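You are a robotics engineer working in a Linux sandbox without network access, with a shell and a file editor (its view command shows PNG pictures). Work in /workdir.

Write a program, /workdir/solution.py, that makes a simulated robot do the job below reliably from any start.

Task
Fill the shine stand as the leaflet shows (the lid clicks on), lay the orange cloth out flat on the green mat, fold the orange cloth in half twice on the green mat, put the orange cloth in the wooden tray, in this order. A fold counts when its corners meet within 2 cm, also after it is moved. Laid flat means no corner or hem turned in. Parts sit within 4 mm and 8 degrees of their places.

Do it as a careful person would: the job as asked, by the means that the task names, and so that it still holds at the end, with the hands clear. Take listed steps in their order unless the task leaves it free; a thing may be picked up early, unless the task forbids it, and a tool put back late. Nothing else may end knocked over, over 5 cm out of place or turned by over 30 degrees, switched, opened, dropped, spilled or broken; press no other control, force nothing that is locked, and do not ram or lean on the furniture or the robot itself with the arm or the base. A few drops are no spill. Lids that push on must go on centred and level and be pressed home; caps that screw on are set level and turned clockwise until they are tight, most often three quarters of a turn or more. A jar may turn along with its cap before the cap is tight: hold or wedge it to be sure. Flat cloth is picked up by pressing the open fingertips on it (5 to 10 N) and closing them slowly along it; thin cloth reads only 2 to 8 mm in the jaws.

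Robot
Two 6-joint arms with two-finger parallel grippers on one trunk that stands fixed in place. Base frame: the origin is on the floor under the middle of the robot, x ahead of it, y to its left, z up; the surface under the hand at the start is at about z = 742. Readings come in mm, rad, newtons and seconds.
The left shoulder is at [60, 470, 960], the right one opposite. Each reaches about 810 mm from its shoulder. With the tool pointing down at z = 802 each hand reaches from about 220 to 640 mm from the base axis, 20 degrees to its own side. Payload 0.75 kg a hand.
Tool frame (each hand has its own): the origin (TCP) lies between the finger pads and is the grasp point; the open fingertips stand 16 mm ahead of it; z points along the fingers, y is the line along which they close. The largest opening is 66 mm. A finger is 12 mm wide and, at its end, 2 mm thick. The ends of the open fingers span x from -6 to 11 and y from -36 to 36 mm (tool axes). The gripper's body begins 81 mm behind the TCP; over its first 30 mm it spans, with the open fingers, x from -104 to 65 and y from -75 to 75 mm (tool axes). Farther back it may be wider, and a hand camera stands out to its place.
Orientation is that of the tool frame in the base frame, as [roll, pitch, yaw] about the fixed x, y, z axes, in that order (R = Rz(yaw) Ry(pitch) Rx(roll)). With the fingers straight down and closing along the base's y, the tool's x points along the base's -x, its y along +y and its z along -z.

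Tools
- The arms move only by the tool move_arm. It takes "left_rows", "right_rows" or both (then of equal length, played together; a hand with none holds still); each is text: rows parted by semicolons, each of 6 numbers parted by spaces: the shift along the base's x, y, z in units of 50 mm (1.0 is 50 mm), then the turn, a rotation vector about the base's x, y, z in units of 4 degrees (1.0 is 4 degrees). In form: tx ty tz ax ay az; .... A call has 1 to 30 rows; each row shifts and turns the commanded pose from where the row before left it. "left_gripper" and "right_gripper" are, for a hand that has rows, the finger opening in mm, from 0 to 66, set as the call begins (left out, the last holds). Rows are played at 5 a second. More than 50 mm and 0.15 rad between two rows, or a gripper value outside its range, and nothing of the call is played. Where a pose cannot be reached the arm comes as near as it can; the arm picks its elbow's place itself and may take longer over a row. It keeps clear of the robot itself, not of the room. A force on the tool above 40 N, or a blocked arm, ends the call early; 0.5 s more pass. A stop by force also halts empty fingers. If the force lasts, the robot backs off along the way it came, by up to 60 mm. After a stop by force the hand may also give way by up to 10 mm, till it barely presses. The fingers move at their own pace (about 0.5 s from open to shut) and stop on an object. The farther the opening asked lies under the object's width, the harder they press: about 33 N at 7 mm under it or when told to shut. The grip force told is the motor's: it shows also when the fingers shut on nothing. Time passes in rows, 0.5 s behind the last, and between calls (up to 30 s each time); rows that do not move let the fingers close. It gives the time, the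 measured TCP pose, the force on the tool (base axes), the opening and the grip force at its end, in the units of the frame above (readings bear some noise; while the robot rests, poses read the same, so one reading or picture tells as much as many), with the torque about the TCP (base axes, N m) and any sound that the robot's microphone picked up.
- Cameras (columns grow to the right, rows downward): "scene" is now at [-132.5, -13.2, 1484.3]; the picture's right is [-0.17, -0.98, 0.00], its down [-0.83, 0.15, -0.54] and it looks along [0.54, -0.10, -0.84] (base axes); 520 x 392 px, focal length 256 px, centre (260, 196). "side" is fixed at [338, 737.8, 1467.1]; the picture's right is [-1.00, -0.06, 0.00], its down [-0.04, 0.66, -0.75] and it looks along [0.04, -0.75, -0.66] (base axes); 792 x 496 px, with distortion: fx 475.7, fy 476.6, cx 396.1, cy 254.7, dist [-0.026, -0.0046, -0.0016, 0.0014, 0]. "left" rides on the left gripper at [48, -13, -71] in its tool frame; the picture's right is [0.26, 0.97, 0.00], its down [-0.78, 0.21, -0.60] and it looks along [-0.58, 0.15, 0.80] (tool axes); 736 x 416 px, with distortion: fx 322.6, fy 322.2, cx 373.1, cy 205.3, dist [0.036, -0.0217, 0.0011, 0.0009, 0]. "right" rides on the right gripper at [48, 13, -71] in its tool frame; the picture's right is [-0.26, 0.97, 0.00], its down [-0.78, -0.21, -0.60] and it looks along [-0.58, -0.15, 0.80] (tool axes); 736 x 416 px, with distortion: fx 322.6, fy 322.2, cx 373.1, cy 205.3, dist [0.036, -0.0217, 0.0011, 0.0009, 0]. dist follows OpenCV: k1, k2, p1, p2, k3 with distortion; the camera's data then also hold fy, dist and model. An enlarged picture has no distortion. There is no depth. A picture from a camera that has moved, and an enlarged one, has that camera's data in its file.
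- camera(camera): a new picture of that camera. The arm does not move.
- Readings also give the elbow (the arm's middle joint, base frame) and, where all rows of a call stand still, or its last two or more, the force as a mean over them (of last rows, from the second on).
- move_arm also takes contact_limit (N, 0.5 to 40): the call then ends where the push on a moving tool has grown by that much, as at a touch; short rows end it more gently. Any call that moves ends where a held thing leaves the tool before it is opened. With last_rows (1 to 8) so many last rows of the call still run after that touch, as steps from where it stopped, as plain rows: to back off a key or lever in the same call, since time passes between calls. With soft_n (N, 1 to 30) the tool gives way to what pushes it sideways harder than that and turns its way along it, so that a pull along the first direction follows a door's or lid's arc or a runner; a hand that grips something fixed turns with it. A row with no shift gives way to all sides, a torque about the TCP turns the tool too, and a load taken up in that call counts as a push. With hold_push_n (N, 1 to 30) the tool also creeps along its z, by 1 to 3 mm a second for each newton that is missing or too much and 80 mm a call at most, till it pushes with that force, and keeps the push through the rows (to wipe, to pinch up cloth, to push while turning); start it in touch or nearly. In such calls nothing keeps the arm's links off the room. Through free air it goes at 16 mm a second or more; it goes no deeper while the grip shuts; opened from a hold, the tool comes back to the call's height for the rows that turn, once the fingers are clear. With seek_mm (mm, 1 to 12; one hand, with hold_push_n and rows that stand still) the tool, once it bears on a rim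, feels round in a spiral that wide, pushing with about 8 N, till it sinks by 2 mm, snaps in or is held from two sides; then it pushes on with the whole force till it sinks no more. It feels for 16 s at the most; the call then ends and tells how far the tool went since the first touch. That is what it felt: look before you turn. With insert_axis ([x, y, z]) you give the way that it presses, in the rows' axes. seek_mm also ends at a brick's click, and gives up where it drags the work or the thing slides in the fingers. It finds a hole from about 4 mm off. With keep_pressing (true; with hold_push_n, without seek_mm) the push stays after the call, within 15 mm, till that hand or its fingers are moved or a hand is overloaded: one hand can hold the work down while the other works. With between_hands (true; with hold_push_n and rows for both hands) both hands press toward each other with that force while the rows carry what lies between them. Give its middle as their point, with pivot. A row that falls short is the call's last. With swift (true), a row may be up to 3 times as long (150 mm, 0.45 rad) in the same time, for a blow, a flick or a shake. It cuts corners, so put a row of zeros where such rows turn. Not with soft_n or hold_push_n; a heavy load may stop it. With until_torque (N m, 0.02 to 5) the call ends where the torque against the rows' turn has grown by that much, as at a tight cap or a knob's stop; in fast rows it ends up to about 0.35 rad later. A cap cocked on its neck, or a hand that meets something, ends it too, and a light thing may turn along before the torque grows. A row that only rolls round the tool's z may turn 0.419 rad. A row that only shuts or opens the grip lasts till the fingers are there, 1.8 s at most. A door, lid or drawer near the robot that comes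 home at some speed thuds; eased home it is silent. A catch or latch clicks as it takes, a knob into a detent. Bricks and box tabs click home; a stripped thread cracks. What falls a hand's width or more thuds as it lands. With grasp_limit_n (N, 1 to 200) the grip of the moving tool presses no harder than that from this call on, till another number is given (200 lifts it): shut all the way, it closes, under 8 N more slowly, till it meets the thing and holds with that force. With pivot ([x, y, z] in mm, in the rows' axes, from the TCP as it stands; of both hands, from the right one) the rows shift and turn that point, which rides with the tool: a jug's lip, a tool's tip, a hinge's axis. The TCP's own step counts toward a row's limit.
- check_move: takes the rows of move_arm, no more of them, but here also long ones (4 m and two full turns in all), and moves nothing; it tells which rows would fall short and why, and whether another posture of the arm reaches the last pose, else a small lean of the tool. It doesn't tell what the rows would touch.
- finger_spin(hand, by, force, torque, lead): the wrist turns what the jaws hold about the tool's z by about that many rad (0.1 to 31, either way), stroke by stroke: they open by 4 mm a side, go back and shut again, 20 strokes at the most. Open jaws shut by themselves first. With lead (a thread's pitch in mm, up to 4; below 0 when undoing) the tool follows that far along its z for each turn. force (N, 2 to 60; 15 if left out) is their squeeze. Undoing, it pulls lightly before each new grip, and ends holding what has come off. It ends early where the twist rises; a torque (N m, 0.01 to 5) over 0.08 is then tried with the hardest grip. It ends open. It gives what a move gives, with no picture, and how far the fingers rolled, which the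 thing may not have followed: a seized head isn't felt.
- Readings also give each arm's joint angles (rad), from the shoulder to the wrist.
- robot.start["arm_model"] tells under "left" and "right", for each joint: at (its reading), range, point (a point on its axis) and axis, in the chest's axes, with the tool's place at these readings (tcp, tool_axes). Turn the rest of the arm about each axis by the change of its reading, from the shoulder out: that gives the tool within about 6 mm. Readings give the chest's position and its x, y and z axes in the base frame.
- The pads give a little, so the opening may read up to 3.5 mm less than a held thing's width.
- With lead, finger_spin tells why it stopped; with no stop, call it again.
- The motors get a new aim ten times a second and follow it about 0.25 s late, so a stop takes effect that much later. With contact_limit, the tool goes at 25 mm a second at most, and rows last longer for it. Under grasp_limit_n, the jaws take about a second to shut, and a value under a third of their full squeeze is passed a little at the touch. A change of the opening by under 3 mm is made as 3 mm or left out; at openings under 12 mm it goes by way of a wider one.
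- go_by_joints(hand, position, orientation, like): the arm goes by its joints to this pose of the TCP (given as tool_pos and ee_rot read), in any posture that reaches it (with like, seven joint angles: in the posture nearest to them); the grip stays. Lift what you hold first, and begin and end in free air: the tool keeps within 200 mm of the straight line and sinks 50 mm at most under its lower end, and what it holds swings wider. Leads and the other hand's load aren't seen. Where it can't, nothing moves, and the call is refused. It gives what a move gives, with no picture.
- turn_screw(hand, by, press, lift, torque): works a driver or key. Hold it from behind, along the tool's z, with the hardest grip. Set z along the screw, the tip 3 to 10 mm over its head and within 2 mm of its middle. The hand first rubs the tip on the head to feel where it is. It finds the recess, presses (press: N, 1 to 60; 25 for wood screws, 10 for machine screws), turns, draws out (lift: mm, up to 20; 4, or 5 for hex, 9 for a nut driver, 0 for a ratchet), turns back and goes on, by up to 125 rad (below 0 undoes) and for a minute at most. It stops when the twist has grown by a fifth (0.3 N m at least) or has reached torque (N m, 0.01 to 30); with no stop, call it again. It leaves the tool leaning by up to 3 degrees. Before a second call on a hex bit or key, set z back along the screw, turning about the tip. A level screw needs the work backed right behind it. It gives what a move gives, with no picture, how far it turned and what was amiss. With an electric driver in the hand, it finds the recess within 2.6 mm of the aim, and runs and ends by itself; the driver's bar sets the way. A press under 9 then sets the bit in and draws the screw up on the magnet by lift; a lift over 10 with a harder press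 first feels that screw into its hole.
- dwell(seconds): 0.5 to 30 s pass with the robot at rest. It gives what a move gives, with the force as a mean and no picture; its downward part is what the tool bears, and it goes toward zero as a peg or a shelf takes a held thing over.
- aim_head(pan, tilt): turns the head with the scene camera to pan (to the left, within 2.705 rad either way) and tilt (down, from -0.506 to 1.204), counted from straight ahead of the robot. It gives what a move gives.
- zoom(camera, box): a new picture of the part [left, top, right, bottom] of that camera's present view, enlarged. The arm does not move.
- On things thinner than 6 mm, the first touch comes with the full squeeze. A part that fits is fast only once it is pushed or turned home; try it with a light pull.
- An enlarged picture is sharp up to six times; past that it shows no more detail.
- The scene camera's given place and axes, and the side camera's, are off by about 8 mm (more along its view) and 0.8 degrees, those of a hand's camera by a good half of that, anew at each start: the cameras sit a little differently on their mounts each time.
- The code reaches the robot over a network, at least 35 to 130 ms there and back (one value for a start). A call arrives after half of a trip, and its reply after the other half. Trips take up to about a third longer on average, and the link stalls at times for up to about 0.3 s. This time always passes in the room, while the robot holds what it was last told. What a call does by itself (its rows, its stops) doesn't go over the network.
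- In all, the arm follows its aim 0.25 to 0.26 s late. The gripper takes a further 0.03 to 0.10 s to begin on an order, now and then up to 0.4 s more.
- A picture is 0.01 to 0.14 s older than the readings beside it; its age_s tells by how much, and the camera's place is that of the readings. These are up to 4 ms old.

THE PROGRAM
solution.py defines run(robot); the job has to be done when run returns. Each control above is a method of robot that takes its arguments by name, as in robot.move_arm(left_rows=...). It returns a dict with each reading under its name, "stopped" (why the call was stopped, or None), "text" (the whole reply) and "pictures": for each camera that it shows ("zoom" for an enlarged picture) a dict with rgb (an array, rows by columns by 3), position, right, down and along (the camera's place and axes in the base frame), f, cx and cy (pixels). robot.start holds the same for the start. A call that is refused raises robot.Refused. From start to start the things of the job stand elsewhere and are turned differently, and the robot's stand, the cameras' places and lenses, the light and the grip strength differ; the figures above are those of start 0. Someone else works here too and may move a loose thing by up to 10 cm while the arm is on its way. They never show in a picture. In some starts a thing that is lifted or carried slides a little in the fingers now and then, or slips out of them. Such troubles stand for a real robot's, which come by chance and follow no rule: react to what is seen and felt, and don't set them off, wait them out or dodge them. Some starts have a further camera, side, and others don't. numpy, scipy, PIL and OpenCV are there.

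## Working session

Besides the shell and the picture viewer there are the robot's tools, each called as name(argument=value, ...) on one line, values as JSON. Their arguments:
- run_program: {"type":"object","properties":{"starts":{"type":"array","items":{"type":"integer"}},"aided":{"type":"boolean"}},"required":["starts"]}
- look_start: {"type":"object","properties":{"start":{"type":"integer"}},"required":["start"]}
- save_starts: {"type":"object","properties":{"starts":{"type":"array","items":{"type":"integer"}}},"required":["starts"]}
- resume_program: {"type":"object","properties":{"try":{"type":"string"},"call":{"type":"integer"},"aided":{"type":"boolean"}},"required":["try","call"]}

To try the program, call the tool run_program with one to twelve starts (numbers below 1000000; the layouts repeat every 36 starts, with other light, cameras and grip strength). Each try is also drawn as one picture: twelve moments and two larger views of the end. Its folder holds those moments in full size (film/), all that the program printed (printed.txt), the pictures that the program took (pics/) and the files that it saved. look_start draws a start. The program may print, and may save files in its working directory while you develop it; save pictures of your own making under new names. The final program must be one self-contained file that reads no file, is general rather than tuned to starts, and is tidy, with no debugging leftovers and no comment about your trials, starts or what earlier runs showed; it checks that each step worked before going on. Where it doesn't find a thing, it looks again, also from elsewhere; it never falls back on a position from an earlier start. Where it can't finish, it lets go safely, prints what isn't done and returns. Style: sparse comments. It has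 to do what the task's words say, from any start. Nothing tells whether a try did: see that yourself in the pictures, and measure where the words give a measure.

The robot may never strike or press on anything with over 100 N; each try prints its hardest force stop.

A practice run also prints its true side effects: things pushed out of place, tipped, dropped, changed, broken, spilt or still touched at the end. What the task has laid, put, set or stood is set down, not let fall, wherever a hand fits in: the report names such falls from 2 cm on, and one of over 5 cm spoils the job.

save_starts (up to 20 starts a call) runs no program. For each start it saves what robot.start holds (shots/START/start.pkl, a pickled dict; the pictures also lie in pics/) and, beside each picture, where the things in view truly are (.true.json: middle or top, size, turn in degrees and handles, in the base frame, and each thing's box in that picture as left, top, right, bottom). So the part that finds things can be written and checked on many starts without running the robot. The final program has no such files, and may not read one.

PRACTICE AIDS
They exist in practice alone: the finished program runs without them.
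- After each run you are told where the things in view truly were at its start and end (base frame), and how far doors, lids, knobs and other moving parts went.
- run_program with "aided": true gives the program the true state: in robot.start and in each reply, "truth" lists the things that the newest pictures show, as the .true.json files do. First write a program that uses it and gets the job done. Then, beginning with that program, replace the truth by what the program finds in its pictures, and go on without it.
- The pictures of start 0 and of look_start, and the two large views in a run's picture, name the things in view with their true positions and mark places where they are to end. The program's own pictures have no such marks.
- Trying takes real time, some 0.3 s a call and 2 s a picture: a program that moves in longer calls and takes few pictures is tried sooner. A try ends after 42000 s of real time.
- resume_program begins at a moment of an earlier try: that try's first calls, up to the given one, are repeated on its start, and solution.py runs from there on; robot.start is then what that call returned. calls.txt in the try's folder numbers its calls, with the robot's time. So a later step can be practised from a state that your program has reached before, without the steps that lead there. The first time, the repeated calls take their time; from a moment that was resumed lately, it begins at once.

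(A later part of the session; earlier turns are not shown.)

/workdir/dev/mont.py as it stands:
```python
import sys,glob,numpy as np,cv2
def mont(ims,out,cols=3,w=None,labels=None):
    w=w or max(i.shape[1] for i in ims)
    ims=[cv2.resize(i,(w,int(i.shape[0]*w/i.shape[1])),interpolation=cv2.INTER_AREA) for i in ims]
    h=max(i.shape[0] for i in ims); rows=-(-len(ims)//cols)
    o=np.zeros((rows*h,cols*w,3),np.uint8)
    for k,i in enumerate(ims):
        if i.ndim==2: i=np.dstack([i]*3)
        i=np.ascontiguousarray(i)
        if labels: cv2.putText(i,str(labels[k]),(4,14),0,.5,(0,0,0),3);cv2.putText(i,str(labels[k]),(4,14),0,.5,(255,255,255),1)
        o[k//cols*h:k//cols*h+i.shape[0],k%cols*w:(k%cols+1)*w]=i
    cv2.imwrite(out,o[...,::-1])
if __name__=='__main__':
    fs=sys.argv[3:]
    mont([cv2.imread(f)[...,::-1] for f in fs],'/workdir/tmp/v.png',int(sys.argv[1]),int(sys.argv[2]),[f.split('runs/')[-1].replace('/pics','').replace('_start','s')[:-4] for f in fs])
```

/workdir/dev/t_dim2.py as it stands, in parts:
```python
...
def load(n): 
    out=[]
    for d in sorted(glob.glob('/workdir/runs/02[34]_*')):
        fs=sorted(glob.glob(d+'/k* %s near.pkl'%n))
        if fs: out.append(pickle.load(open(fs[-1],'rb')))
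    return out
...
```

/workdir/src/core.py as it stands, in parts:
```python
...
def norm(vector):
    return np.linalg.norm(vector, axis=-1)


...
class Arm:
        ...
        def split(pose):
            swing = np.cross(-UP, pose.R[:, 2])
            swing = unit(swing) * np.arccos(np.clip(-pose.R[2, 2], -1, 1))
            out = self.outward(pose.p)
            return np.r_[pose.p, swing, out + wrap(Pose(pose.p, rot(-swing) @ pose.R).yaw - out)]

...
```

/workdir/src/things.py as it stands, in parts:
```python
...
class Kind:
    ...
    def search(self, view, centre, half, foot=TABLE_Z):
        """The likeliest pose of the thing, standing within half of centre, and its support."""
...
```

```bash
cd /workdir && cat src/things.py && echo ------------- && cat src/fill.py
```

```text
from core import *
from calib import *

# ---------------------------------------------------------------- rigid things

# Weights on the logarithms of red, green and blue that tell a piece from what is round it.
DARK, LIGHT, BLUE, YELLOW, RED = np.array([[-0.2, -0.3, -0.3], [0, 0.2, 0.7], [-0.6, 0, 0.6], [0.4, 0.3, -0.7],
                                           [0.8, -1.1, 0.3]])


def lathe(*rings, at=(0, 0)):
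    """Points on circles, each given as (radius, height)."""
    return np.concatenate([circle(at_height(at, z), radius, 48)[0] for radius, z in rings])


def slab(half_x, half_y, low, high, rounding=0.0, at=(0, 0)):
    ball = lathe(*[(np.cos(a), np.sin(a)) for a in np.linspace(-1.5, 1.5, 9)])[::3] if rounding else np.zeros((1, 3))
    corners = [(at[0] + x * (half_x - rounding), at[1] + y * (half_y - rounding), z)
               for x in (-1, 1) for y in (-1, 1) for z in (low + rounding, high - rounding)]
    return np.concatenate([corner + rounding * ball for corner in corners])


def log_colours(rgb):
    return np.log(blur(rgb, 0.7) + 8)


def silhouette(view, pose, pieces):
    """Points, pixels, outward normals and tints along the outlines of convex pieces, the top one first."""
    found, hulls = [], []
    for points, tint in pieces:
        pixels = view.project(pose.apply(points)).astype(np.float32)
        ring = cv2.convexHull(pixels, clockwise=True, returnPoints=False)[:, 0]
        ring = np.r_[ring, ring[0]]
        run = np.r_[0, np.cumsum(norm(np.diff(points[ring], axis=0)))]
        stops = np.linspace(0, run[-1], int(np.clip(run[-1] / 3, 16, 90)), endpoint=False) + 0.1
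        spots, ahead = (np.stack([np.interp(stops + shift, run, column) for column in points[ring].T], -1)
                        for shift in (0, 0.2))
        at, normals = view.across(pose.apply(spots), (ahead - spots) @ pose.R.T)
        keep = view.inside(at, 3) & (sample(view.hidden, at[None])[0] == 0)
        for hull in hulls:
            keep &= [cv2.pointPolygonTest(hull, (float(x), float(y)), True) < -1 for x, y in at]
        hulls.append(pixels[ring])
        found.append((spots[keep], at[keep], normals[keep], np.tile(tint, (keep.sum(), 1))))
    return join(found)


def match_edges(view, colours, pose, pieces, reach):
    """Finds the pieces' outlines within reach mm; also tells how many points were sought."""
    points, pixels, normals, tints = silhouette(view, pose, pieces)
    if len(points) == 0:
        return (points, pixels, normals), 0
    span = np.ceil(max(reach * view.scale(pose.apply(points)).mean(), 2))
    offsets = np.arange(-span, span + 0.1, 0.5)
    slopes = -np.gradient((profiles(colours, pixels, normals, offsets, (-1, 0, 1)) * tints[:, None]).sum(2), axis=1)
    shift, height = peaks(slopes * (1 - 0.5 * (offsets / span) ** 2), offsets)
    keep = height > 0.018
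    return (points[keep], (pixels + shift[:, None] * normals)[keep], normals[keep]), len(points)


def fit_pose(views, pieces, pose, spread, reaches=(6, 3, 1.5, 0.8), pivot=(0, 0, 0)):
    """The pose that fits the pictures best, and the share of the outline that is seen there.

    spread tells how far the pose may shift along, and turn about, its own axes at pivot."""
    colours = [log_colours(view.rgb) for view in views]
    free = np.diag(np.array(spread, float))[np.flatnonzero(spread)]
    x, support = np.zeros(len(free)), 0.0

    def place(x):
        return pose @ Pose(pivot).moved(x @ free) @ Pose(pivot).inverse()

    def errors(x):
        moved = place(x)
        return np.concatenate([misfit(view, moved.apply(points), pixels, normals)
                               for view, (points, pixels, normals) in zip(views, matches)])

    for reach in reaches:
        matches, sought = zip(*[match_edges(*pair, place(x), pieces, reach) for pair in zip(views, colours)])
        if len(errors(x)) < 14:
            return pose, 0.0
        slack = max(0.5, reach * views[0].scale(pose.apply(pivot)) / 4)
        x = solve(lambda x: np.r_[errors(x), x * 0.5], x, np.full(len(x), 0.1), loss="cauchy", f_scale=slack).x
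        support = (np.abs(errors(x)) < 2 * slack).sum() / max(sum(sought), 30)
    return place(x), support


def level_grid(centre, half, z):
    return np.stack(np.mgrid[-half[0]:half[0]:2.0, -half[1]:half[1]:2.0, 0:1], -1)[:, :, 0] + at_height(centre, z)


def shades(view):
    """Red over green, green over blue and brightness, each against the table's wood."""
    logs = log_colours(view.rgb)
    image = np.dstack([logs[..., :2] - logs[..., 1:], logs[..., 1]])
    wood = (np.abs(image[..., :2] - [0.16, 0.4]) < [0.14, 0.2]).all(2) & (view.hidden == 0)
    return image - np.float32(np.median(image[wood], 0) if wood.mean() > 0.05 else [0.15, 0.35, 4.9])


class Patch:
    """A level cut through a thing, and its shade with the leeway of that."""

    def __init__(self, z, half, radius, shade, leeway):
        self.z, self.half, self.radius, self.shade, self.leeway = z, half, radius, shade, leeway

    def scores(self, view, image, grid, yaws):
        pixels = view.project(grid + self.z * UP)
        like = np.exp(-0.5 * norm((image - self.shade) / self.leeway) ** 2) * (view.hidden == 0)
        plan = sample(like, pixels) * view.inside(pixels)
        size = int(norm(self.half) + self.radius + 10) // 2
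        window = 2.0 * np.stack(np.mgrid[-size:size + 1, -size:size + 1], -1)
        scores = []
        for yaw in yaws:
            distance = box_distance(window @ rot_z(yaw)[:2, :2], self.half, self.radius)
            inside, border = distance < 0, (distance > 3) & (distance < 10)
            scores.append(cv2.filter2D(plan, -1, inside / inside.sum() - 0.7 * border / border.sum()))
        return np.maximum(scores, 0)


class Kind:
    """What a thing looks like; its own frame lies in the middle of its foot."""

    def __init__(self, name, half, radius, height, pieces, patches, period=0, enough=0.55):
        self.name, self.half, self.radius, self.height = name, np.array(half, float), radius, height
        self.pieces, self.patches, self.period, self.enough = pieces, patches, np.radians(period), enough

    def refine(self, views, pose):
        reaches = (24, 12, 6, 3, 1.5, 0.8)[0 if self.half.min() > 100 else 2:]
        return fit_pose(views, self.pieces, pose, [6, 6, 0, 0, 0, 0.08 if self.period else 0], reaches)

    def search(self, view, centre, half, foot=TABLE_Z):
        """The likeliest pose of the thing, standing within half of centre, and its support."""
        grid = level_grid(centre, half, foot)
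        yaws = np.radians(np.arange(0, 180, 6)) if self.period else [0.0]
        image = shades(view)
        scores = np.prod([patch.scores(view, image, grid, yaws) for patch in self.patches], 0) ** (1 / len(self.patches))
        top = scores.max(0)
        cells = np.argwhere((top == ndimage.maximum_filter(top, 11)) & (top > max(0.15, 0.5 * top.max())))
        fits = [self.refine([view], Pose(grid[i, j], rot_z(yaws[scores[:, i, j].argmax()] + turn)))
                for i, j in sorted(cells, key=lambda cell: -top[tuple(cell)])[:4]
                for turn in np.arange(0, max(self.period - 0.1, 0.1), np.pi / 2)]
        return max(fits, key=lambda fit: fit[1], default=(None, 0.0))


TIN = Kind("wax tin", (0, 0), 26, 29,
           [(lathe((23.05, 29)), DARK)],
           [Patch(29, (0, 0), 22, (0.07, -0.18, -0.8), (0.08, 0.07, 0.35))], enough=0.62)
LID = Kind("tin lid", (0, 0), 27, 10,
           [(lathe((18.5, 10)), BLUE), (lathe((21.3, 10)), YELLOW), (lathe((27, 9), (27, 5)), BLUE)],
           [Patch(9, (0, 0), 26, (-0.56, -0.92, -0.6), (0.2, 0.2, 0.35))])
BRUSH = Kind("brush", (52, 14), 3, 30,
             [(slab(54.7, 16.75, 12.5, 30.2, 4), RED)],
             [Patch(24, (51, 13), 3, (0.56, -0.18, -0.65), (0.2, 0.14, 0.5))], period=180)
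BOTTLE = Kind("bottle", (0, 0), 16, 70,
              [(lathe((9.6, 69.7), (9.6, 56.3)), DARK), (lathe((9.6, 56.3), (16, 48.3), (16, 31)), LIGHT),
               (lathe((16, 31), (16, 22.5)), DARK), (lathe((16, 22.5), (16, 0)), BLUE)],
              [Patch(64, (0, 0), 10, (-0.14, -0.32, -1.1), (0.1, 0.12, 0.6)),
               Patch(28, (0, 0), 13, (-0.13, -0.27, 0.3), (0.08, 0.1, 0.35))])
DAUBER = Kind("dauber", (0, 0), 13, 106,
              [(lathe((12.8, 104.3), (11, 88.3)), DARK), (lathe((11.4, 88.3), (11.4, 80)), YELLOW),
               (lathe((5.5, 80), (5.5, 2), (4, 0)), YELLOW)],
              [Patch(98, (0, 0), 13, (-0.02, -0.22, -0.9), (0.08, 0.09, 0.55)),
               Patch(12, (18, 18), 1, (-0.33, -0.42, -0.5), (0.12, 0.12, 0.5))], enough=0.48)

STAND_TOP, BUSH_TOP = 18.0, 38.0
TIN_POCKET, BOTTLE_POCKET, SLOT, BUSH = (-24.4, 50.1), (-24.4, -45.0), (35.6, 25.0), (35.5, -66.3)
STAND = Kind("shine stand", (65, 90), 0, STAND_TOP,
             [(lathe((5.6, BUSH_TOP), at=BUSH), DARK), (lathe((12, BUSH_TOP), (12, STAND_TOP), at=BUSH), YELLOW),
              (lathe((26.9, STAND_TOP), at=TIN_POCKET), DARK), (lathe((16.8, STAND_TOP), at=BOTTLE_POCKET), DARK),
              (slab(15.1, 52.1, STAND_TOP, STAND_TOP, at=SLOT), DARK)]
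             + [(lathe((3.6, STAND_TOP), (2.5, STAND_TOP + 1), at=(56.3 * x, 81.2 * y)), BLUE)
                for x in (-1, 1) for y in (-1, 1)] + [(slab(65, 90, 0, STAND_TOP), YELLOW)],
             [Patch(14, (65, 90), 0, (0.12, 0.16, 0), (0.06, 0.08, 0.5))], period=360)
TRAY = Kind("wooden tray", (128, 114), 0, 26,
            [(slab(127, 113, 0, 25.5, 2), 0.5 * DARK + RED)],
            [Patch(16, (128, 114), 0, (0.2, 0, -0.6), (0.1, 0.12, 0.45))], period=180)


def find_plate(view, centre, half):
    """The blue plate of the next job, as a pose and half sides; None if it is not in view."""
    grid = level_grid(centre, half, TABLE_Z + 6)
    pixels = view.project(grid)
    blue = (norm((sample(shades(view), pixels)[..., :2] - [-0.45, -0.66])) < 0.17) & view.inside(pixels)
    blue = cv2.morphologyEx(blue.astype(np.uint8), cv2.MORPH_OPEN, disc(2))
    if blue.sum() < 1500:
        return None
    middle, size, angle = cv2.minAreaRect(grid[largest_blob(blue) > 0][:, :2].astype(np.float32))
    return Pose(at_height(middle, TABLE_Z), rot_z(np.radians(angle))), np.array(size) / 2
-------------
from devlib import *
from calib import *
from things import *
from clear import *

# ---------------------------------------------------------------- filling the stand

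POCKET_FLOOR, HOLDER_TOP, LID_SEAT = 8.0, 28.0, 21.0
PAD = np.array([2.5, 0.0, 10.0])
ROBOT_BASE = Solid(Pose([-120, 0, 0]), (300, 700), 0, 870)


class Part:
    """A loose part: where the fingertips take it, and its seat and the rim round that on the stand."""

    def __init__(self, kind, width, tip_z, spot, seat_z, rim_z, foot=TABLE_Z):
        self.kind, self.width, self.tip_z, self.foot = kind, width, tip_z, foot
        self.seat, self.depth = at_height(spot, seat_z), rim_z - seat_z
        self.rise = kind.height - tip_z + 14
        self.pose = self.doubted = None
        half = kind.half + kind.radius
        self.points = (block(np.r_[-half, 0], np.r_[half, kind.height], 10) if kind.period
                       else lathe((kind.radius, 0), (kind.radius, kind.height))[::3])

    @property
    def solid(self):
        return Solid(self.pose, self.kind.half, self.kind.radius, self.pose.p[2] + self.kind.height)

    def grip(self, yaw, tilt, shift):
        """The tool's pose in the part's frame."""
        axes = rot_z(yaw) @ rot_y(-tilt) @ TOOL_DOWN
        height = self.tip_z + 6 * np.cos(tilt) + 6 * abs(np.sin(tilt))
        return Pose(height * UP + shift * towards(yaw) - axes @ PAD, axes)


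class Filling:
    def __init__(self, rig, mat):
        self.rig, self.mat, self.arm = rig, mat, rig.left
        self.tin = Part(TIN, 52, 13, TIN_POCKET, POCKET_FLOOR, STAND_TOP)
        self.lid = Part(LID, 54, 2, TIN_POCKET, POCKET_FLOOR + LID_SEAT, POCKET_FLOOR + TIN.height)
        self.brush = Part(BRUSH, 34, 15, SLOT, POCKET_FLOOR, STAND_TOP)
        self.bottle = Part(BOTTLE, 31, 28, BOTTLE_POCKET, POCKET_FLOOR, STAND_TOP)
        self.dauber = Part(DAUBER, 24, 82, BUSH, POCKET_FLOOR, BUSH_TOP, foot=TABLE_Z + 4)
        self.parts = [self.tin, self.lid, self.brush, self.bottle, self.dauber]
        self.middle = mat.apply([-40, 340, 0])
        self.stand, self.fixed = None, [ROBOT_BASE]

    def solids(self, but=None):
        return self.fixed + [part.solid for part in self.parts if part is not but and part.pose]

    def look(self, point, yaw, distance=190.0):
        """A picture from the hand with point in the clear space beyond the fingertips."""
        arm = self.arm
        pose = arm.easy_tool(point + distance * UP, yaw)
        for _ in range(4):
            camera = pose @ arm.mount(arm.calibration)
            pose = arm.easy_tool(pose.p + point - camera.apply(distance * unit([0, -0.25, 1])), yaw)
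            pose = arm.easy_tool(at_height(pose.p, max(pose.p[2], TABLE_Z + 145)), yaw)
        self.rig.move({arm: [pose]}, grip=66, rest=3)
        return hand_view(self.rig, arm)

    def head_view(self, point, radius):
        view = self.rig.head_view(point, radius)
        hide_arm(view, self.arm)
        return view

    def outlooks(self):
        """Views of the stand's surroundings, each with the half sides of what to search in it."""
        yield self.head_view(self.middle + 20 * UP, 330), (260, 280)
        yield self.head_view(self.middle + 20 * UP, 450), (330, 400)
        for shift in ((-90, -70, 0), (-90, 80, 0), (70, 80, 0), (70, -70, 0)):
            view = self.look(self.middle + shift, self.arm.outward(self.middle + shift), 260)
            self.rig.park(self.arm)
            yield view, (330, 400)

    def locate(self, part, view, half):
        """Finds a loose part on the table or on top of the stand."""
        pose, support = part.kind.search(view, self.middle, half, part.foot)
        if pose:
            top = view.project(pose.p + part.kind.height * UP)
            raised = view.on_level(top, TABLE_Z + STAND_TOP + part.kind.height)
            if box_distance(self.stand.local(raised), STAND.half, 0) < 0:
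                pose, support = part.kind.search(view, raised, (90, 90), TABLE_Z + STAND_TOP)
        log('   ', part.kind.name, round(support, 2), end='')  # DEV
        if support > part.kind.enough:
            part.pose = pose
        return support > part.kind.enough

    def survey(self, first):
        """Looks for the parts from first on."""
        for view, half in self.outlooks():
            found = [self.locate(part, view, half) for part in self.parts[self.parts.index(first):]]
            log()  # DEV
            if found[0]:
                return view
            keep('lost', view)  # DEV
        raise Trouble("the %s was not found" % first.kind.name)

    def find_stand(self):
        for view, half in self.outlooks():
            self.stand, support = STAND.search(view, self.middle, half)
            if support > STAND.enough:
                break
        else:
            raise Trouble("the shine stand was not found")
        plate = find_plate(view, self.middle, (300, 400))
        self.survey(self.dauber)
        out = self.arm.outward(self.stand.p)
        views = [self.look(self.stand.p + STAND_TOP * UP, out + turn) for turn in (-0.9, 0.4)]
        self.rig.park(self.arm)
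        pose, support = STAND.refine(views, self.stand)
        log('stand', round(support, 2), self.mat.local(self.stand.p), self.mat.local(pose.p), round((pose.yaw - self.mat.yaw) * 57, 2))  # DEV
        if support > STAND.enough:
            self.stand = pose
        self.fixed += [Solid(self.stand, STAND.half, 0, TABLE_Z + STAND_TOP),
                       post(self.stand.apply(at_height(BUSH, 0)), 12, TABLE_Z + BUSH_TOP),
                       Solid(Pose(self.dauber.pose.p, self.mat.R), (20, 20), 0, TABLE_Z + HOLDER_TOP + 2)]
        if plate:
            self.fixed += [Solid(*plate, 1, TABLE_Z + 9), Solid(plate[0], plate[1] - 15, 0, TABLE_Z + 28)]

    def goal(self, part):
        if part is self.lid:
            return Pose(self.tin.pose.p + LID_SEAT * UP)
        return self.stand @ Pose(part.seat, rot_z(np.pi / 2))

    def plan(self, part):
        """The grip and the part's pose in its seat that leave the hand most room."""
        arm, goal, solids = self.arm, self.goal(part), self.solids(part)
        turns = np.radians(np.arange(0, 360, 180 if part.kind.period else 15))
        wide, narrow = hand_points(min(66, part.width + 14)), hand_points(min(66, part.width + 8))

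        def merit(tool, points, others):
            if not (arm.can_take(tool) and arm.can_take(tool.shifted(45 * UP))):
                return -np.inf
            q = arm.joints_for(tool)
            strain = 0.5 * q[5] ** 2 + 2 * q[3] ** 2 + 25 * max(0, q[1] - 0.85)
            return min(clearance(tool, others, points), 12) - strain

        best = (-np.inf,)
        for shift in (0, 12, -12) if part.kind.period else (0,):
            for tilt in np.radians([0, 8, -8, 16, -16, 22, -22, 28, -28, 34, -34, 40, -40, 48, 56]):
                grips = [part.grip(turn, tilt, shift) for turn in turns]
                taking = np.array([merit(part.pose @ grip, wide, solids) for grip in grips])
                setting = np.array([merit(goal @ grip, narrow, solids[:1] + solids[2:]) for grip in grips])
                score = (min(taking.max(), setting.max()) + 0.2 * (taking.max() + setting.max())
                         - 8 * abs(tilt) - 0.05 * abs(shift))
                if score > best[0]:
                    best = score, grips[taking.argmax()], turns[setting.argmax()] - turns[taking.argmax()]
                    chosen = np.round([score, taking.max(), setting.max(), shift, tilt * 57.3])  # DEV
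        if best[0] == -np.inf:
            raise Trouble("the %s is out of reach" % part.kind.name)
        log('plan', part.kind.name, chosen)  # DEV
        return best[1], goal @ Pose(np.zeros(3), rot_z(best[2]))

    def travel(self, goal, points, solids, **options):
        """Goes to goal at the lowest height at which points, in the tool's frame, pass over everything."""
        arm = self.arm
        for lift in range(0, 160, 8):
            ends = [Pose(at_height(pose.p, max(arm.aim.p[2], goal.p[2]) + lift), pose.R) for pose in (arm.aim, goal)]
            if min(clearance(pose, solids, points) for pose in arm.line(*ends, 24)) > 9:
                break
        return self.rig.move({arm: ends + [goal]}, step=30, rest=3, **options)

    def withdraw(self, rise):
        arm = self.arm
        top = at_height(arm.aim.p, max(arm.aim.p[2] + rise + 10, TABLE_Z + 160))
        if not self.rig.move({arm: [arm.aim.shifted(rise * UP), arm.easy_tool(top, arm.aim.yaw), arm.home]}, free=False):
            self.rig.move({arm: [arm.easy_tool(top, arm.aim.yaw), arm.home]})

    def holds(self, part):
        return abs(self.arm.opening - part.width) < 5

    def take(self, part):
        """Grips the part; returns the grip and the part's pose in its seat, or None."""
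        rig, arm = self.rig, self.arm
        overview = self.survey(part)
        grip, goal = self.plan(part)
        expected, opening = part.pose, min(66, part.width + 14)
        if not self.travel((expected @ grip).shifted(part.rise * UP), hand_points(66), self.solids(), grip=66):
            return None
        view = hand_view(rig, arm)
        turn = 0.03 if part.kind.period else 0
        pose, support = fit_pose([view], part.kind.pieces, expected, [1, 1, 1, 0, 0, turn])
        log('  near', round(support, 2), pose.p - expected.p, ptruth(rig, self.mat, part.kind, pose))  # DEV
        keep(part.kind.name + ' near', view, pose)  # DEV
        if support < 0.45 or norm(expected.twist_to(pose) * [1, 1, 1, 0, 0, 60]) > 5:
            # It has been moved, or it lies askew: that shows if it is found in the same place again.
            again = part.doubted is not None and norm(part.doubted - expected.p) < 3
            part.doubted = expected.p
            if not again:
                return None
            pose, support = fit_pose([view, overview], part.kind.pieces, expected, [5, 5, 5, 0.15, 0.15, 3 * turn],
                                     (12, 8, 5, 3, 1.5))
            log('  askew', round(support, 2), expected.twist_to(pose) * S6, ptruth(rig, self.mat, part.kind, pose))  # DEV
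        if support > 0.45:
            part.pose = pose
        tool = part.pose @ grip
        rig.move({arm: [tool.shifted((part.rise - 8) * UP)]}, grip=opening)
        rig.settle({arm: tool.shifted((part.rise - 9) * UP)}, 1.5, 2)
        if rig.move({arm: [tool]}, step=8, rest=1) and arm.pose.p[2] < tool.p[2] + 4:
            rig.move({arm: [tool]}, grip=0, grasp_limit_n=25, free=False)
            st(rig, '  shut', arm)  # DEV
            if self.holds(part):
                grip = part.pose.inverse() @ arm.pose
                return grip.shifted(-grip.R[:, 1] * (grip.p @ grip.R[:, 1])), goal
            rig.move({arm: [tool]}, grip=opening, free=False)
        return None

    def in_hand(self, part, grip):
        """Where the tool is on the held part, as the hand and the head see it."""
        arm = self.arm
        middle = arm.pose.apply(grip.local(part.kind.height / 2 * UP))
        views = [hand_view(self.rig, arm), self.head_view(middle, 140)]
        local = [view.placed(arm.pose.inverse() @ view.pose) for view in views]
        pieces = [(grip.local(points), tint) for points, tint in part.kind.pieces]
        slip, support = max((fit_pose(local, pieces, Pose(np.zeros(3)), [3, 0.5, 2, 0.005, 0.06, 0.005], reaches, PAD)
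                             for reaches in ((3, 1.5, 0.8), (6, 3, 1.5, 0.8), (14, 9, 6, 3, 1.5, 0.8))),
                            key=lambda fit: fit[1])
        log('  in hand', round(support, 2), slip.apply(PAD) - PAD, np.degrees(rotvec(slip.R)), ptruth(self.rig, self.mat, part.kind, arm.pose @ slip @ grip.inverse()))  # DEV
        keep(part.kind.name + ' held', views, arm.pose, grip, slip)  # DEV
        return grip @ slip.inverse() if support > 0.3 else grip

    def insert(self, tool, depth):
        """Lowers the held part by depth past a rim, stirring where it catches."""
        rig, arm = self.rig, self.arm
        tool = tool.shifted(-0.8 * towards(arm.outward(tool.p)))
        rig.move({arm: [tool.shifted((depth + 4) * UP)]}, step=5, rest=1)
        rig.settle({arm: tool.shifted((depth + 3) * UP)}, 1.0, 2)
        height, radii = depth, [3.5, 2.5, 2.5, 1.5]
        ways = np.r_[circle(np.zeros(3), 1, 12)[0], np.zeros((1, 3))]
        for _ in range(8):
            level = tool.shifted((height - 4.5 if height > max(depth - 7, 3) else -1.5) * UP)
            rig.move({arm: [level]}, step=2.5, rest=1, free=False)
            height = arm.pose.p[2] - tool.p[2]
            st(rig, '  down %.1f' % height, arm)  # DEV
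            if height < 2.5 or not radii or arm.opening < 5:
                break
            if arm.pose.p[2] > level.p[2] + 2:
                radius = radii.pop()
                rig.play({arm: [arm.straining(tool.shifted(height * UP + radius * way), 2.5 * way - 4.5 * UP)
                                for way in ways]}, free=False)
                height = arm.pose.p[2] - tool.p[2]
                st(rig, '  stir', arm)  # DEV
        return height < 2.5 and arm.opening > 5

    def carry(self, part, grip, goal, depth):
        """Brings the held part into a seat of that depth; returns the last grip and whether it sank home."""
        rig, arm = self.rig, self.arm
        rig.move({arm: [arm.aim.shifted((36 if part is self.dauber else 12) * UP)]}, step=8, free=False)
        for _ in range(4):
            points = np.r_[hand_points(part.width), grip.local(part.points)]
            if self.holds(part):
                self.travel((goal @ grip).shifted((depth + 12) * UP), points, self.solids(part))
            if not self.holds(part):
                break
            grip = self.in_hand(part, grip)
            if self.insert(goal @ grip, depth):
                return grip, True
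            peek(rig, goal.p + 25 * UP, 90)  # DEV
        return grip, False

    def press_lid(self, snaps):
        """Presses on the lid with the shut fingertips until it clicks."""
        rig, arm = self.rig, self.arm
        top = self.lid.pose.p + LID.height * UP
        tool = arm.easy_tool(top, arm.outward(top))
        tool = tool.shifted(-tool.R @ FINGERTIP)
        rig.move({arm: [tool.shifted(12 * UP)]}, grip=0, rest=3)
        rig.move({arm: [tool.shifted(1.5 * UP)]}, step=3, free=False)
        for force in (8, 16, 23, 29, 34, 38):
            if not rig.move({arm: [arm.aim]}, rows=3, rest=1, push=-force * UP) or rig.snaps > snaps:
                break
        st(rig, '  pressed %d' % force, arm)  # DEV
        rig.move({arm: [tool.shifted(3 * UP), tool.shifted(25 * UP)]}, rows=3, free=False)
        rig.move({arm: [arm.aim]}, grip=66, rest=2, free=False)

    def sits(self, part, goal, views):
        """Whether the pictures show the part in its seat."""
        if part is self.dauber:
            pose, support = fit_pose(views, DAUBER.pieces[:1], goal, [0, 0, 1.5, 0.05, 0.05, 0], (9, 5, 3, 1.5))
        else:
            pose, support = fit_pose(views, part.kind.pieces, goal, [1.5, 1.5, 1.5, 0.02, 0.02, 0.02 * bool(part.kind.period)])
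        middle = part.kind.height / 2 * UP
        log('  placed', round(support, 2), pose.apply(middle) - goal.apply(middle), goal.twist_to(pose)[3:] * 57, ptruth(self.rig, self.mat, part.kind, goal))  # DEV
        keep(part.kind.name + ' placed', views, pose)  # DEV
        part.pose = Pose(at_height(pose.apply(middle), goal.p[2]), goal.R)
        return support > 0.3 and norm(pose.apply(middle) - goal.apply(middle)) < 4.5 and norm(goal.twist_to(pose)[3:]) < 0.09

    def put(self, part):
        rig, arm = self.rig, self.arm
        taken = self.take(part)
        if not taken:
            self.withdraw(part.rise)
            return False
        (grip, goal), snaps = taken, rig.snaps
        grip, home = self.carry(part, grip, goal, part.depth)
        if self.holds(part) and not home:
            self.carry(part, grip, part.pose, TABLE_Z + HOLDER_TOP - part.foot if part is self.dauber else 3)
        if self.holds(part):
            rig.move({arm: [arm.pose]}, rows=2, push=-2 * UP)
            rig.move({arm: [arm.aim]}, grip=min(66, part.width + 10), free=False)
        rig.move({arm: [arm.aim.shifted(part.rise * UP)]}, step=12, rest=3, free=False)
        if home and part is self.lid:
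            part.pose = goal
            self.press_lid(snaps)
            home = rig.snaps > snaps
        view = hand_view(rig, arm)
        self.withdraw(20)
        return home and self.sits(part, goal, [view, self.head_view(goal.p + 30 * UP, 140)])
```

```bash
cd /workdir && cat runs/026_start1/log.txt | cut -c1-220; ls runs/026_start1 runs/026_start1/pics; cat shots/0/pics/*scene.true.json | python3 -c "
import json,sys
d=json.load(sys.stdin)
for t in (d if isinstance(d,list) else d.get('things',d)):
    if 'cloth' in str(t.get('name')) or 'tray' in str(t.get('name')) or 'mat' in str(t.get('name')): print(t)
"
```

```text
start 7 TRUE [[100, 143, 2], [162, -2, 1], [-28, -99, 1], [-165, 129, 1]] 0.52 783.0 sides [157.7 213.3 266.  265.4]
closed 1.1s 11 l 3.1 1.0 0.3 F0 2 12 o2.5 r 0.1 0.4 0.2 F-2 -2 10 o2.5
lift 12 l 1.9 -0.6 1.2 F0 0 -3 o2.5 r -0.6 -0.3 -1.0 F0 1 -3 o2.2
flat 20 TRUE [[159, 118, 2], [156, -175, 1], [-193, -188, 1], [-190, 103, 1]] 0.99 755.0 sides [293.  349.2 291.  349.3]
[[-191.0, 102.0], [-193.0, -191.0], [156.0, -174.0], [158.0, 118.0]] 1.0000214323021182
state flat at call 20
span 264.25249379481147
closed 5.8s 27 l -1.9 -1.0 0.3 F-2 2 11 o2.9 r -0.4 0.4 0.2 F0 -1 12 o2.9
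lift 29 l 0.6 -0.4 1.4 F7 -9 -2 o2.5 r 0.1 1.2 1.0 F-1 -1 -4 o2.5
hang 30 l 0.2 0.8 -2.9 F-7 7 -1 o2.5 r -0.7 -0.9 -2.7 F-7 -2 -1 o2.5
fold1hang 31 TRUE [[83, 133, 32], [82, -160, 18], [81, -181, 20], [79, 117, 30]] 0.1 937.0 sides [293.3  21.1 298.2  16.6]
fold1 37 TRUE [[51, 143, 6], [82, -152, 5], [73, -173, 6], [50, 127, 3]] 0.5 768.0 sides [296.6  22.9 300.9  16.3]
xy 317 3d 317
state fold1 at call 37
span 146.1794536789828
TEXT 39 left hand out of reach, approached as far as the arm can: row 3 (row 3: joint 2 at its end (1 is at the shoulder); short by 2.0 mm and 0.07 rad)
TEXT 42 left hand out of reach, approached as far as the arm can: row 1 (row 1: joint 2 at its end (1 is at the shoulder); short by 11.0 mm and 0.052 rad)
TEXT 45 left hand out of reach, approached as far as the arm can: row 1 (row 1: joint 2 at its end (1 is at the shoulder); short by 6.0 mm and 0.035 rad)
TEXT 48 left hand out of reach, approached as far as the arm can: row 1 (row 1: joint 2 at its end (1 is at the shoulder); short by 4.0 mm and 0.017 rad)
TEXT 51 left hand out of reach, approached as far as the arm can: row 1 (row 1: joint 2 at its end (1 is at the shoulder); short by 18.0 mm and 0.07 rad)
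TEXT 55 left hand out of reach, approached as far as the arm can: row 1 (row 1: the arm would meet the robot's body; short by 23.0 mm and 0.07 rad)
closed 2.9s 57 l -0.1 0.0 0.0 F-2 4 1 o0.0 r 0.0 0.0 0.0 F-2 -2 0 o0.0
lift 59 l 1.3 1.6 -1.7 F4 -11 -3 o0.0 r -2.2 -1.5 -3.4 F11 7 -2 o0.0
hang 60 l -2.8 0.3 -0.7 F3 -7 -1 o0.0 r 0.6 0.5 -1.0 F-8 -7 -1 o0.0
fold2hang 61 TRUE [[51, 143, 6], [82, -152, 5], [73, -173, 6], [50, 127, 3]] 0.5 768.0 sides [296.6  22.9 300.9  16.3]
TEXT 63 left hand out of reach, approached as far as the arm can: row 1 (row 1: joint 2 at its end (1 is at the shoulder); short by 2.0 mm and 0.052 rad)
TEXT 66 left hand out of reach, approached as far as the arm can: row 1 (row 1: joint 2 at its end (1 is at the shoulder); short by 10.0 mm and 0.105 rad)
fold2 71 TRUE [[51, 143, 6], [80, -152, 5], [71, -173, 6], [50, 127, 3]] 0.5 768.0 sides [296.4  22.9 300.7  16.3]
xy 317 3d 317
state fold2 at call 71
runs/026_start1:
calls.txt
film
film.png
flat.pkl
fold1.pkl
fold2.pkl
log.txt
pics
printed.txt
solution.py

runs/026_start1/pics:
000_left.json
000_left.png
000_right.json
000_right.png
000_scene.json
000_scene.png
000_side.json
000_side.png
006_zoom.json
006_zoom.png
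007_side.json
007_side.png
008_zoom.json
008_zoom.png
025_zoom.json
025_zoom.png
032_zoom.json
032_zoom.png
035_zoom.json
035_zoom.png
039_zoom.json
039_zoom.png
047_zoom.json
047_zoom.png
067_zoom.json
067_zoom.png
071_zoom.json
071_zoom.png
075_zoom.json
075_zoom.png
088_zoom.json
088_zoom.png
{'name': 'orange cloth', 'centre': [514.0, -100.0, 753.0], 'corners': [[376.0, -146.0, 743.0], [636.0, -200.0, 743.0], [658.0, -77.0, 752.0], [396.0, 55.0, 743.0]], 'top_z': 783.0, 'own_corners': [[633.0, -42.0, 745.0], [636.0, -200.0, 743.0], [414.0, -211.0, 743.0], [396.0, 55.0, 743.0]], 'lies_open': 0.52, 'box': [215, 130, 287, 192]}
{'name': 'green mat', 'top': [495.0, -100.0, 742.0], 'size': [436.0, 436.0], 'yaw': -90.0}
{'name': 'wooden tray', 'top': [465.0, -450.0, 745.0], 'size': [214.0, 242.0], 'yaw': -90.0}
```

View /workdir/start0/pics/000_side.png

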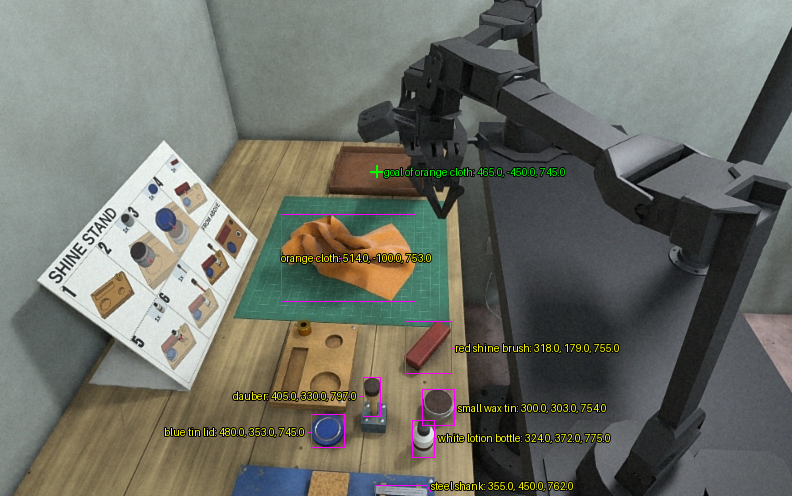

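```bash
cd /workdir && grep -H "^flat.* TRUE" runs/*/log.txt | python3 -c "
import sys,re,numpy as np
for l in sys.stdin:
    m=re.search(r'TRUE (\[\[.*?\]\]) (\S+) (\S+)',l); c=np.array(eval(m.group(1)),float)
    print(l.split('/')[1], m.group(2), m.group(3), 'diag %.0f %.0f'%(np.linalg.norm(c[0]-c[2]),np.linalg.norm(c[1]-c[3])), np.linalg.norm(c-np.roll(c,-1,0),axis=1).round())
"; grep -H -E "^(fold1|fold2|tray|fold1hang).* TRUE" runs/01[3-6]*/log.txt runs/026*/log.txt | cut -c6-170
```

```text
008_start0 0.42 791.0 diag 299 57 [223. 282. 225. 212.]
008_start1 0.54 783.0 diag 280 359 [162. 220. 274. 266.]
008_start14 0.38 779.0 diag 280 80 [181. 272. 209. 131.]
008_start2 0.33 793.0 diag 193 107 [182. 325. 222.  86.]
008_start3 0.4 786.0 diag 254 74 [237. 323. 257. 229.]
008_start6 0.55 782.0 diag 284 361 [162. 228. 272. 267.]
010_start0 0.83 774.0 diag 393 416 [286. 318. 265. 277.]
010_start1 0.81 773.0 diag 415 404 [287. 299. 250. 321.]
010_start14 0.85 774.0 diag 405 422 [289. 311. 257. 310.]
010_start2 0.77 776.0 diag 404 394 [243. 311. 235. 328.]
011_start0 0.94 759.0 diag 454 448 [294. 337. 281. 359.]
011_start1 0.92 766.0 diag 461 404 [292. 349. 279. 305.]
011_start14 1.0 755.0 diag 460 450 [290. 349. 293. 350.]
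011_start2 0.99 752.0 diag 466 449 [293. 351. 292. 353.]
012_start0 0.99 754.0 diag 464 440 [289. 341. 294. 350.]
012_start1 0.96 758.0 diag 460 416 [291. 346. 292. 310.]
012_start14 0.97 757.0 diag 451 436 [291. 334. 290. 335.]
012_start2 0.96 756.0 diag 457 438 [287. 337. 284. 352.]
012_start3 0.94 763.0 diag 458 427 [286. 322. 292. 349.]
012_start6 0.95 758.0 diag 456 435 [281. 342. 285. 346.]
013_start14 0.97 755.0 diag 456 436 [284. 345. 291. 338.]
014_start0 0.99 755.0 diag 467 445 [292. 353. 292. 347.]
014_start1 0.99 753.0 diag 466 447 [293. 351. 289. 352.]
014_start14 1.0 754.0 diag 464 449 [290. 353. 293. 350.]
026_start1 0.99 755.0 diag 466 444 [293. 349. 291. 349.]
026_start2 0.99 754.0 diag 465 446 [292. 349. 291. 350.]
026_start3 0.98 754.0 diag 466 444 [291. 350. 292. 348.]
026_start4 0.98 758.0 diag 462 438 [293. 349. 287. 339.]
014_start0/log.txt:fold1 41 TRUE [[-20, 120, 2], [-32, -171, 1], [-44, -182, 19], [-33, 108, 17]] 0.51 761.0 sides [291.2  24.3 290.2  23.2]
014_start0/log.txt:fold2 58 TRUE [[-20, 120, 2], [-32, -171, 1], [-44, -182, 19], [-33, 108, 17]] 0.51 761.0 sides [291.2  24.3 290.2  23.2]
014_start0/log.txt:tray 73 TRUE [[-20, 120, 2], [-32, -171, 1], [-44, -182, 19], [-33, 108, 17]] 0.51 761.0 sides [291.2  24.3 290.2  23.2]
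014_start1/log.txt:fold1 34 TRUE [[73, 109, 1], [61, -181, 1], [55, -189, 16], [56, 103, 16]] 0.52 758.0 sides [290.2  18.  292.   23.5]
014_start1/log.txt:fold2 51 TRUE [[73, 109, 1], [61, -181, 1], [55, -189, 16], [56, 103, 16]] 0.52 758.0 sides [290.2  18.  292.   23.5]
014_start1/log.txt:tray 66 TRUE [[73, 109, 1], [61, -181, 1], [55, -189, 16], [56, 103, 16]] 0.52 758.0 sides [290.2  18.  292.   23.5]
014_start14/log.txt:fold1 51 TRUE [[41, 112, 2], [31, -177, 1], [22, -187, 17], [28, 104, 18]] 0.51 760.0 sides [289.2  20.9 291.1  22.1]
014_start14/log.txt:fold2 68 TRUE [[35, -39, 23], [29, -52, 1], [29, -62, 5], [31, -53, 18]] 0.26 767.0 sides [26.2 10.8 15.9 15.4]
014_start14/log.txt:tray 81 TRUE [[68, -406, 42], [-8, -235, -1], [41, -435, 15], [52, -439, 34]] 0.29 797.0 sides [192.  206.5  22.3  37.5]
015_start14/log.txt:fold2 2 TRUE [[35, -39, 23], [29, -52, 1], [29, -62, 5], [31, -53, 18]] 0.26 767.0 sides [26.2 10.8 15.9 15.4]
015_start14/log.txt:tray 18 TRUE [[66, -440, 13], [-35, -235, -1], [-42, -235, -1], [54, -442, 11]] 0.43 777.0 sides [229.    7.  228.5  12.3]
016_start14/log.txt:fold2 2 TRUE [[35, -39, 23], [29, -52, 1], [29, -62, 5], [31, -53, 18]] 0.26 767.0 sides [26.2 10.8 15.9 15.4]
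016_start14/log.txt:tray 25 TRUE [[66, -445, 29], [56, -424, 8], [52, -444, 5], [57, -447, 29]] 0.26 783.0 sides [31.3 20.6 24.7  9.2]
026_start1/log.txt:fold1hang 31 TRUE [[83, 133, 32], [82, -160, 18], [81, -181, 20], [79, 117, 30]] 0.1 937.0 sides [293.3  21.1 298.2  16.6]
026_start1/log.txt:fold1 37 TRUE [[51, 143, 6], [82, -152, 5], [73, -173, 6], [50, 127, 3]] 0.5 768.0 sides [296.6  22.9 300.9  16.3]
026_start1/log.txt:fold2hang 61 TRUE [[51, 143, 6], [82, -152, 5], [73, -173, 6], [50, 127, 3]] 0.5 768.0 sides [296.6  22.9 300.9  16.3]
026_start1/log.txt:fold2 71 TRUE [[51, 143, 6], [80, -152, 5], [71, -173, 6], [50, 127, 3]] 0.5 768.0 sides [296.4  22.9 300.7  16.3]
026_start2/log.txt:fold1hang 32 TRUE [[8, 132, 40], [5, -162, 23], [8, -188, 20], [-8, 111, 27]] 0.11 938.0 sides [294.5  26.3 299.5  29.4]
026_start2/log.txt:fold1 38 TRUE [[-24, 135, 4], [3, -158, 7], [-3, -183, 8], [-13, 114, 11]] 0.53 760.0 sides [294.3  25.7 297.2  24.7]
026_start2/log.txt:fold2hang 62 TRUE [[-23, 135, 4], [3, -158, 7], [-3, -183, 8], [-12, 113, 11]] 0.53 760.0 sides [294.2  25.7 296.2  25.6]
026_start2/log.txt:fold2 74 TRUE [[-23, 135, 4], [3, -158, 7], [-3, -183, 8], [-12, 113, 11]] 0.53 760.0 sides [294.2  25.7 296.2  25.6]
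026_start3/log.txt:fold1hang 33 TRUE [[-15, 202, 61], [139, -31, 1], [-172, -40, 1], [21, 168, 19]] 0.51 934.0 sides [285.7 311.1 284.3  64.9]
026_start3/log.txt:fold1 39 TRUE [[-44, 218, 1], [121, -6, 1], [-173, -42, 1], [-1, 188, 14]] 0.52 774.0 sides [278.2 296.2 287.5  54. ]
026_start3/log.txt:fold2hang 50 TRUE [[8, 195, 24], [84, 42, 135], [-153, -51, 1], [8, 186, 8]] 0.4 905.0 sides [203.7 287.7 286.6  18.4]
026_start3/log.txt:fold2 62 TRUE [[42, 134, 2], [59, -138, 14], [-153, -51, 1], [6, 189, 8]] 0.4 785.0 sides [272.8 229.5 288.   66. ]
026_start4/log.txt:fold1hang 33 TRUE [[22, 153, 28], [16, -138, 14], [11, -170, 16], [10, 117, 6]] 0.12 932.0 sides [291.4  32.4 287.2  43.9]
026_start4/log.txt:fold1 39 TRUE [[0, 149, 1], [6, -137, 8], [5, -168, 9], [-34, 119, 1]] 0.49 763.0 sides [286.1  31.  289.7  45.3]
026_start4/log.txt:fold2hang 63 TRUE [[26, -3, 5], [-18, 66, 45], [20, -145, 9], [-23, 107, 1]] 0.34 899.0 sides [ 91.1 217.4 255.8 120.5]
026_start4/log.txt:fold2 73 TRUE [[24, -19, 13], [1, 6, 28], [18, -148, 10], [-23, 106, 1]] 0.36 785.0 sides [ 37.1 156.  257.4 134.1]
```

```bash
cd /workdir && python3 dev/mont.py 3 640 runs/026_start1/pics/025_zoom.png runs/026_start1/pics/032_zoom.png runs/026_start1/pics/035_zoom.png runs/026_start1/pics/039_zoom.png runs/026_start1/pics/047_zoom.png runs/026_start2/pics/026_zoom.png; ls runs/026_start2/pics
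```

```text
000_left.json
000_left.png
000_right.json
000_right.png
000_scene.json
000_scene.png
000_side.json
000_side.png
006_zoom.json
006_zoom.png
007_side.json
007_side.png
008_zoom.json
008_zoom.png
026_zoom.json
026_zoom.png
033_zoom.json
033_zoom.png
036_zoom.json
036_zoom.png
039_zoom.json
039_zoom.png
047_zoom.json
047_zoom.png
067_zoom.json
067_zoom.png
071_zoom.json
071_zoom.png
075_zoom.json
075_zoom.png
090_zoom.json
090_zoom.png
```

View /workdir/tmp/v.png

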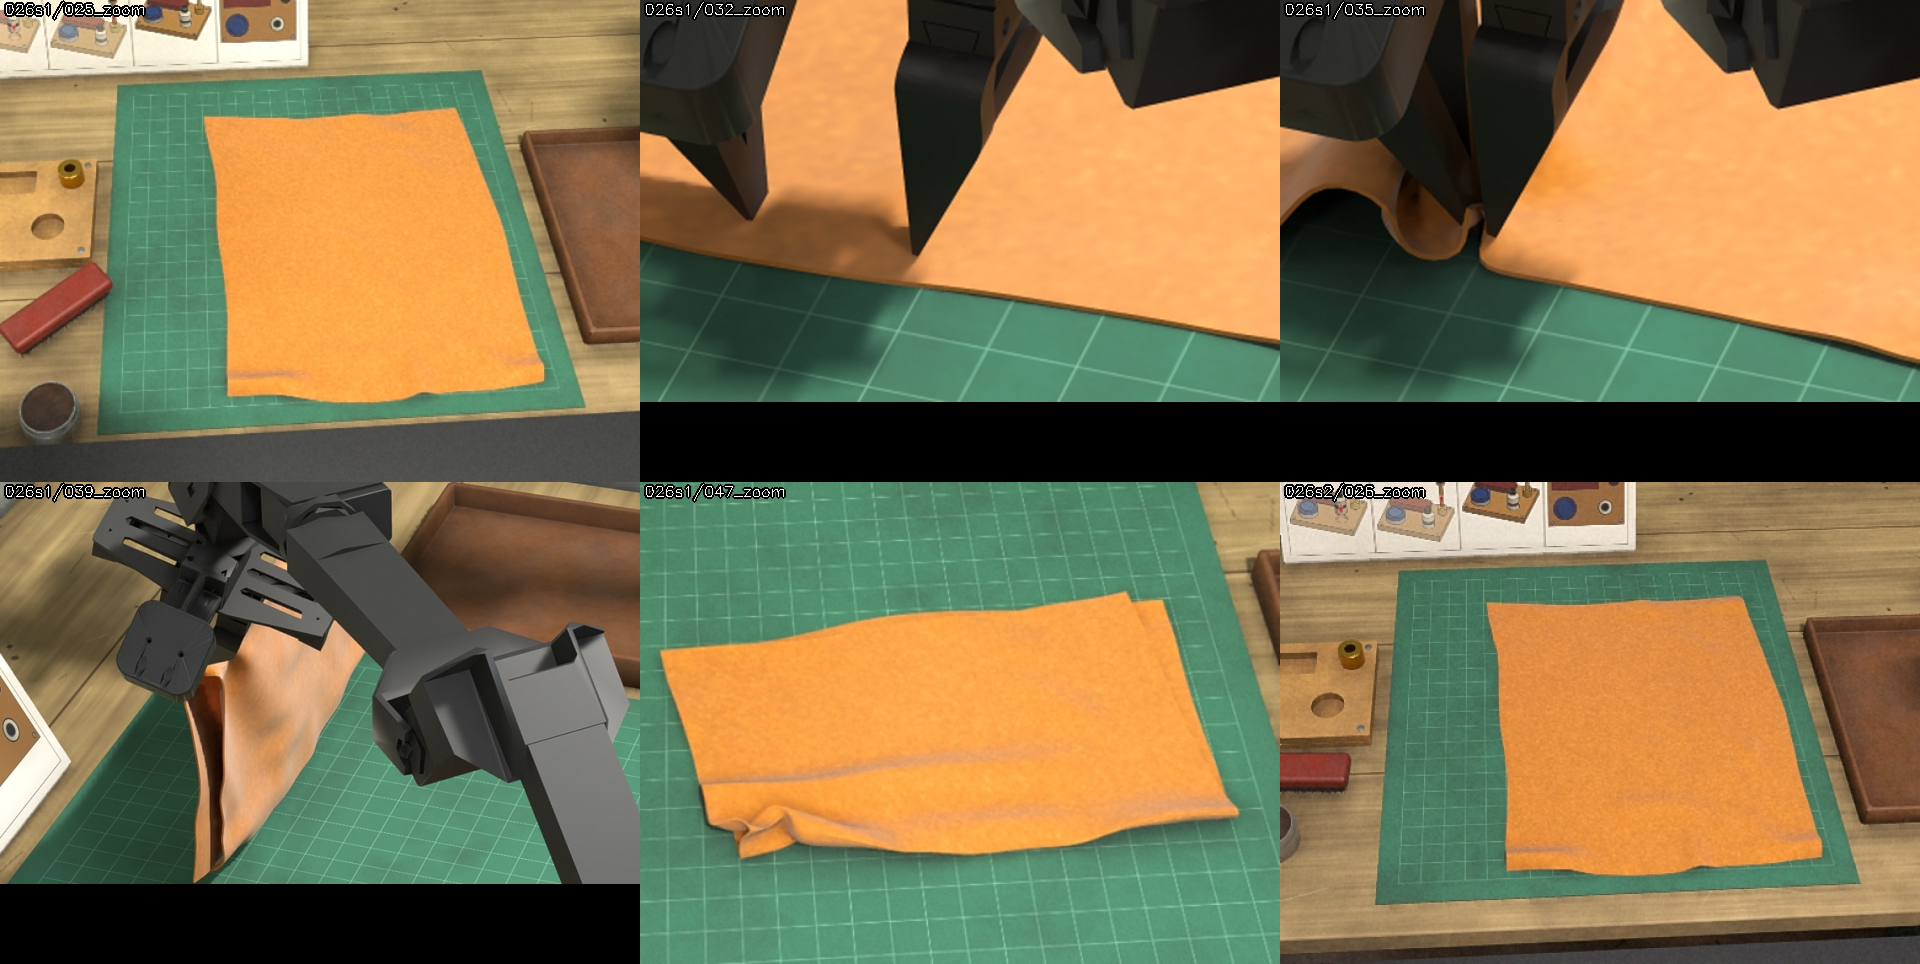

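```bash
cd /workdir
ls runs/014_start14/pics runs/016_start14/pics | grep png | tr '\n' ' '; python3 - <<'E'
import pickle
d=pickle.load(open('/workdir/shots/0/start.pkl','rb')); print(d['arm_model']['left']['range'])
E
```

```text
000_left.png 000_right.png 000_scene.png 000_side.png 006_side.png 023_zoom.png 040_zoom.png 049_zoom.png 051_zoom.png 054_zoom.png 060_zoom.png 070_zoom.png 072_zoom.png 075_zoom.png 081_zoom.png 089_zoom.png 091_zoom.png 097_zoom.png 083_zoom.png 084_side.png 085_zoom.png 092_zoom.png 096_zoom.png 099_zoom.png 101_zoom.png 104_zoom.png 106_zoom.png 112_zoom.png [[-3.05433, 3.05433], [-1.81514, 1.22173], [0.0, 0.0], [0.03491, 3.10669], [-3.05433, 3.05433], [-1.8326, 2.19911], [-3.05433, 3.05433]]
```

```bash
cd /workdir && python3 dev/mont.py 3 560 runs/014_start14/pics/{060,081}_zoom.png runs/016_start14/pics/{092,096,101,112}_zoom.png
```

```text
(no output)
```

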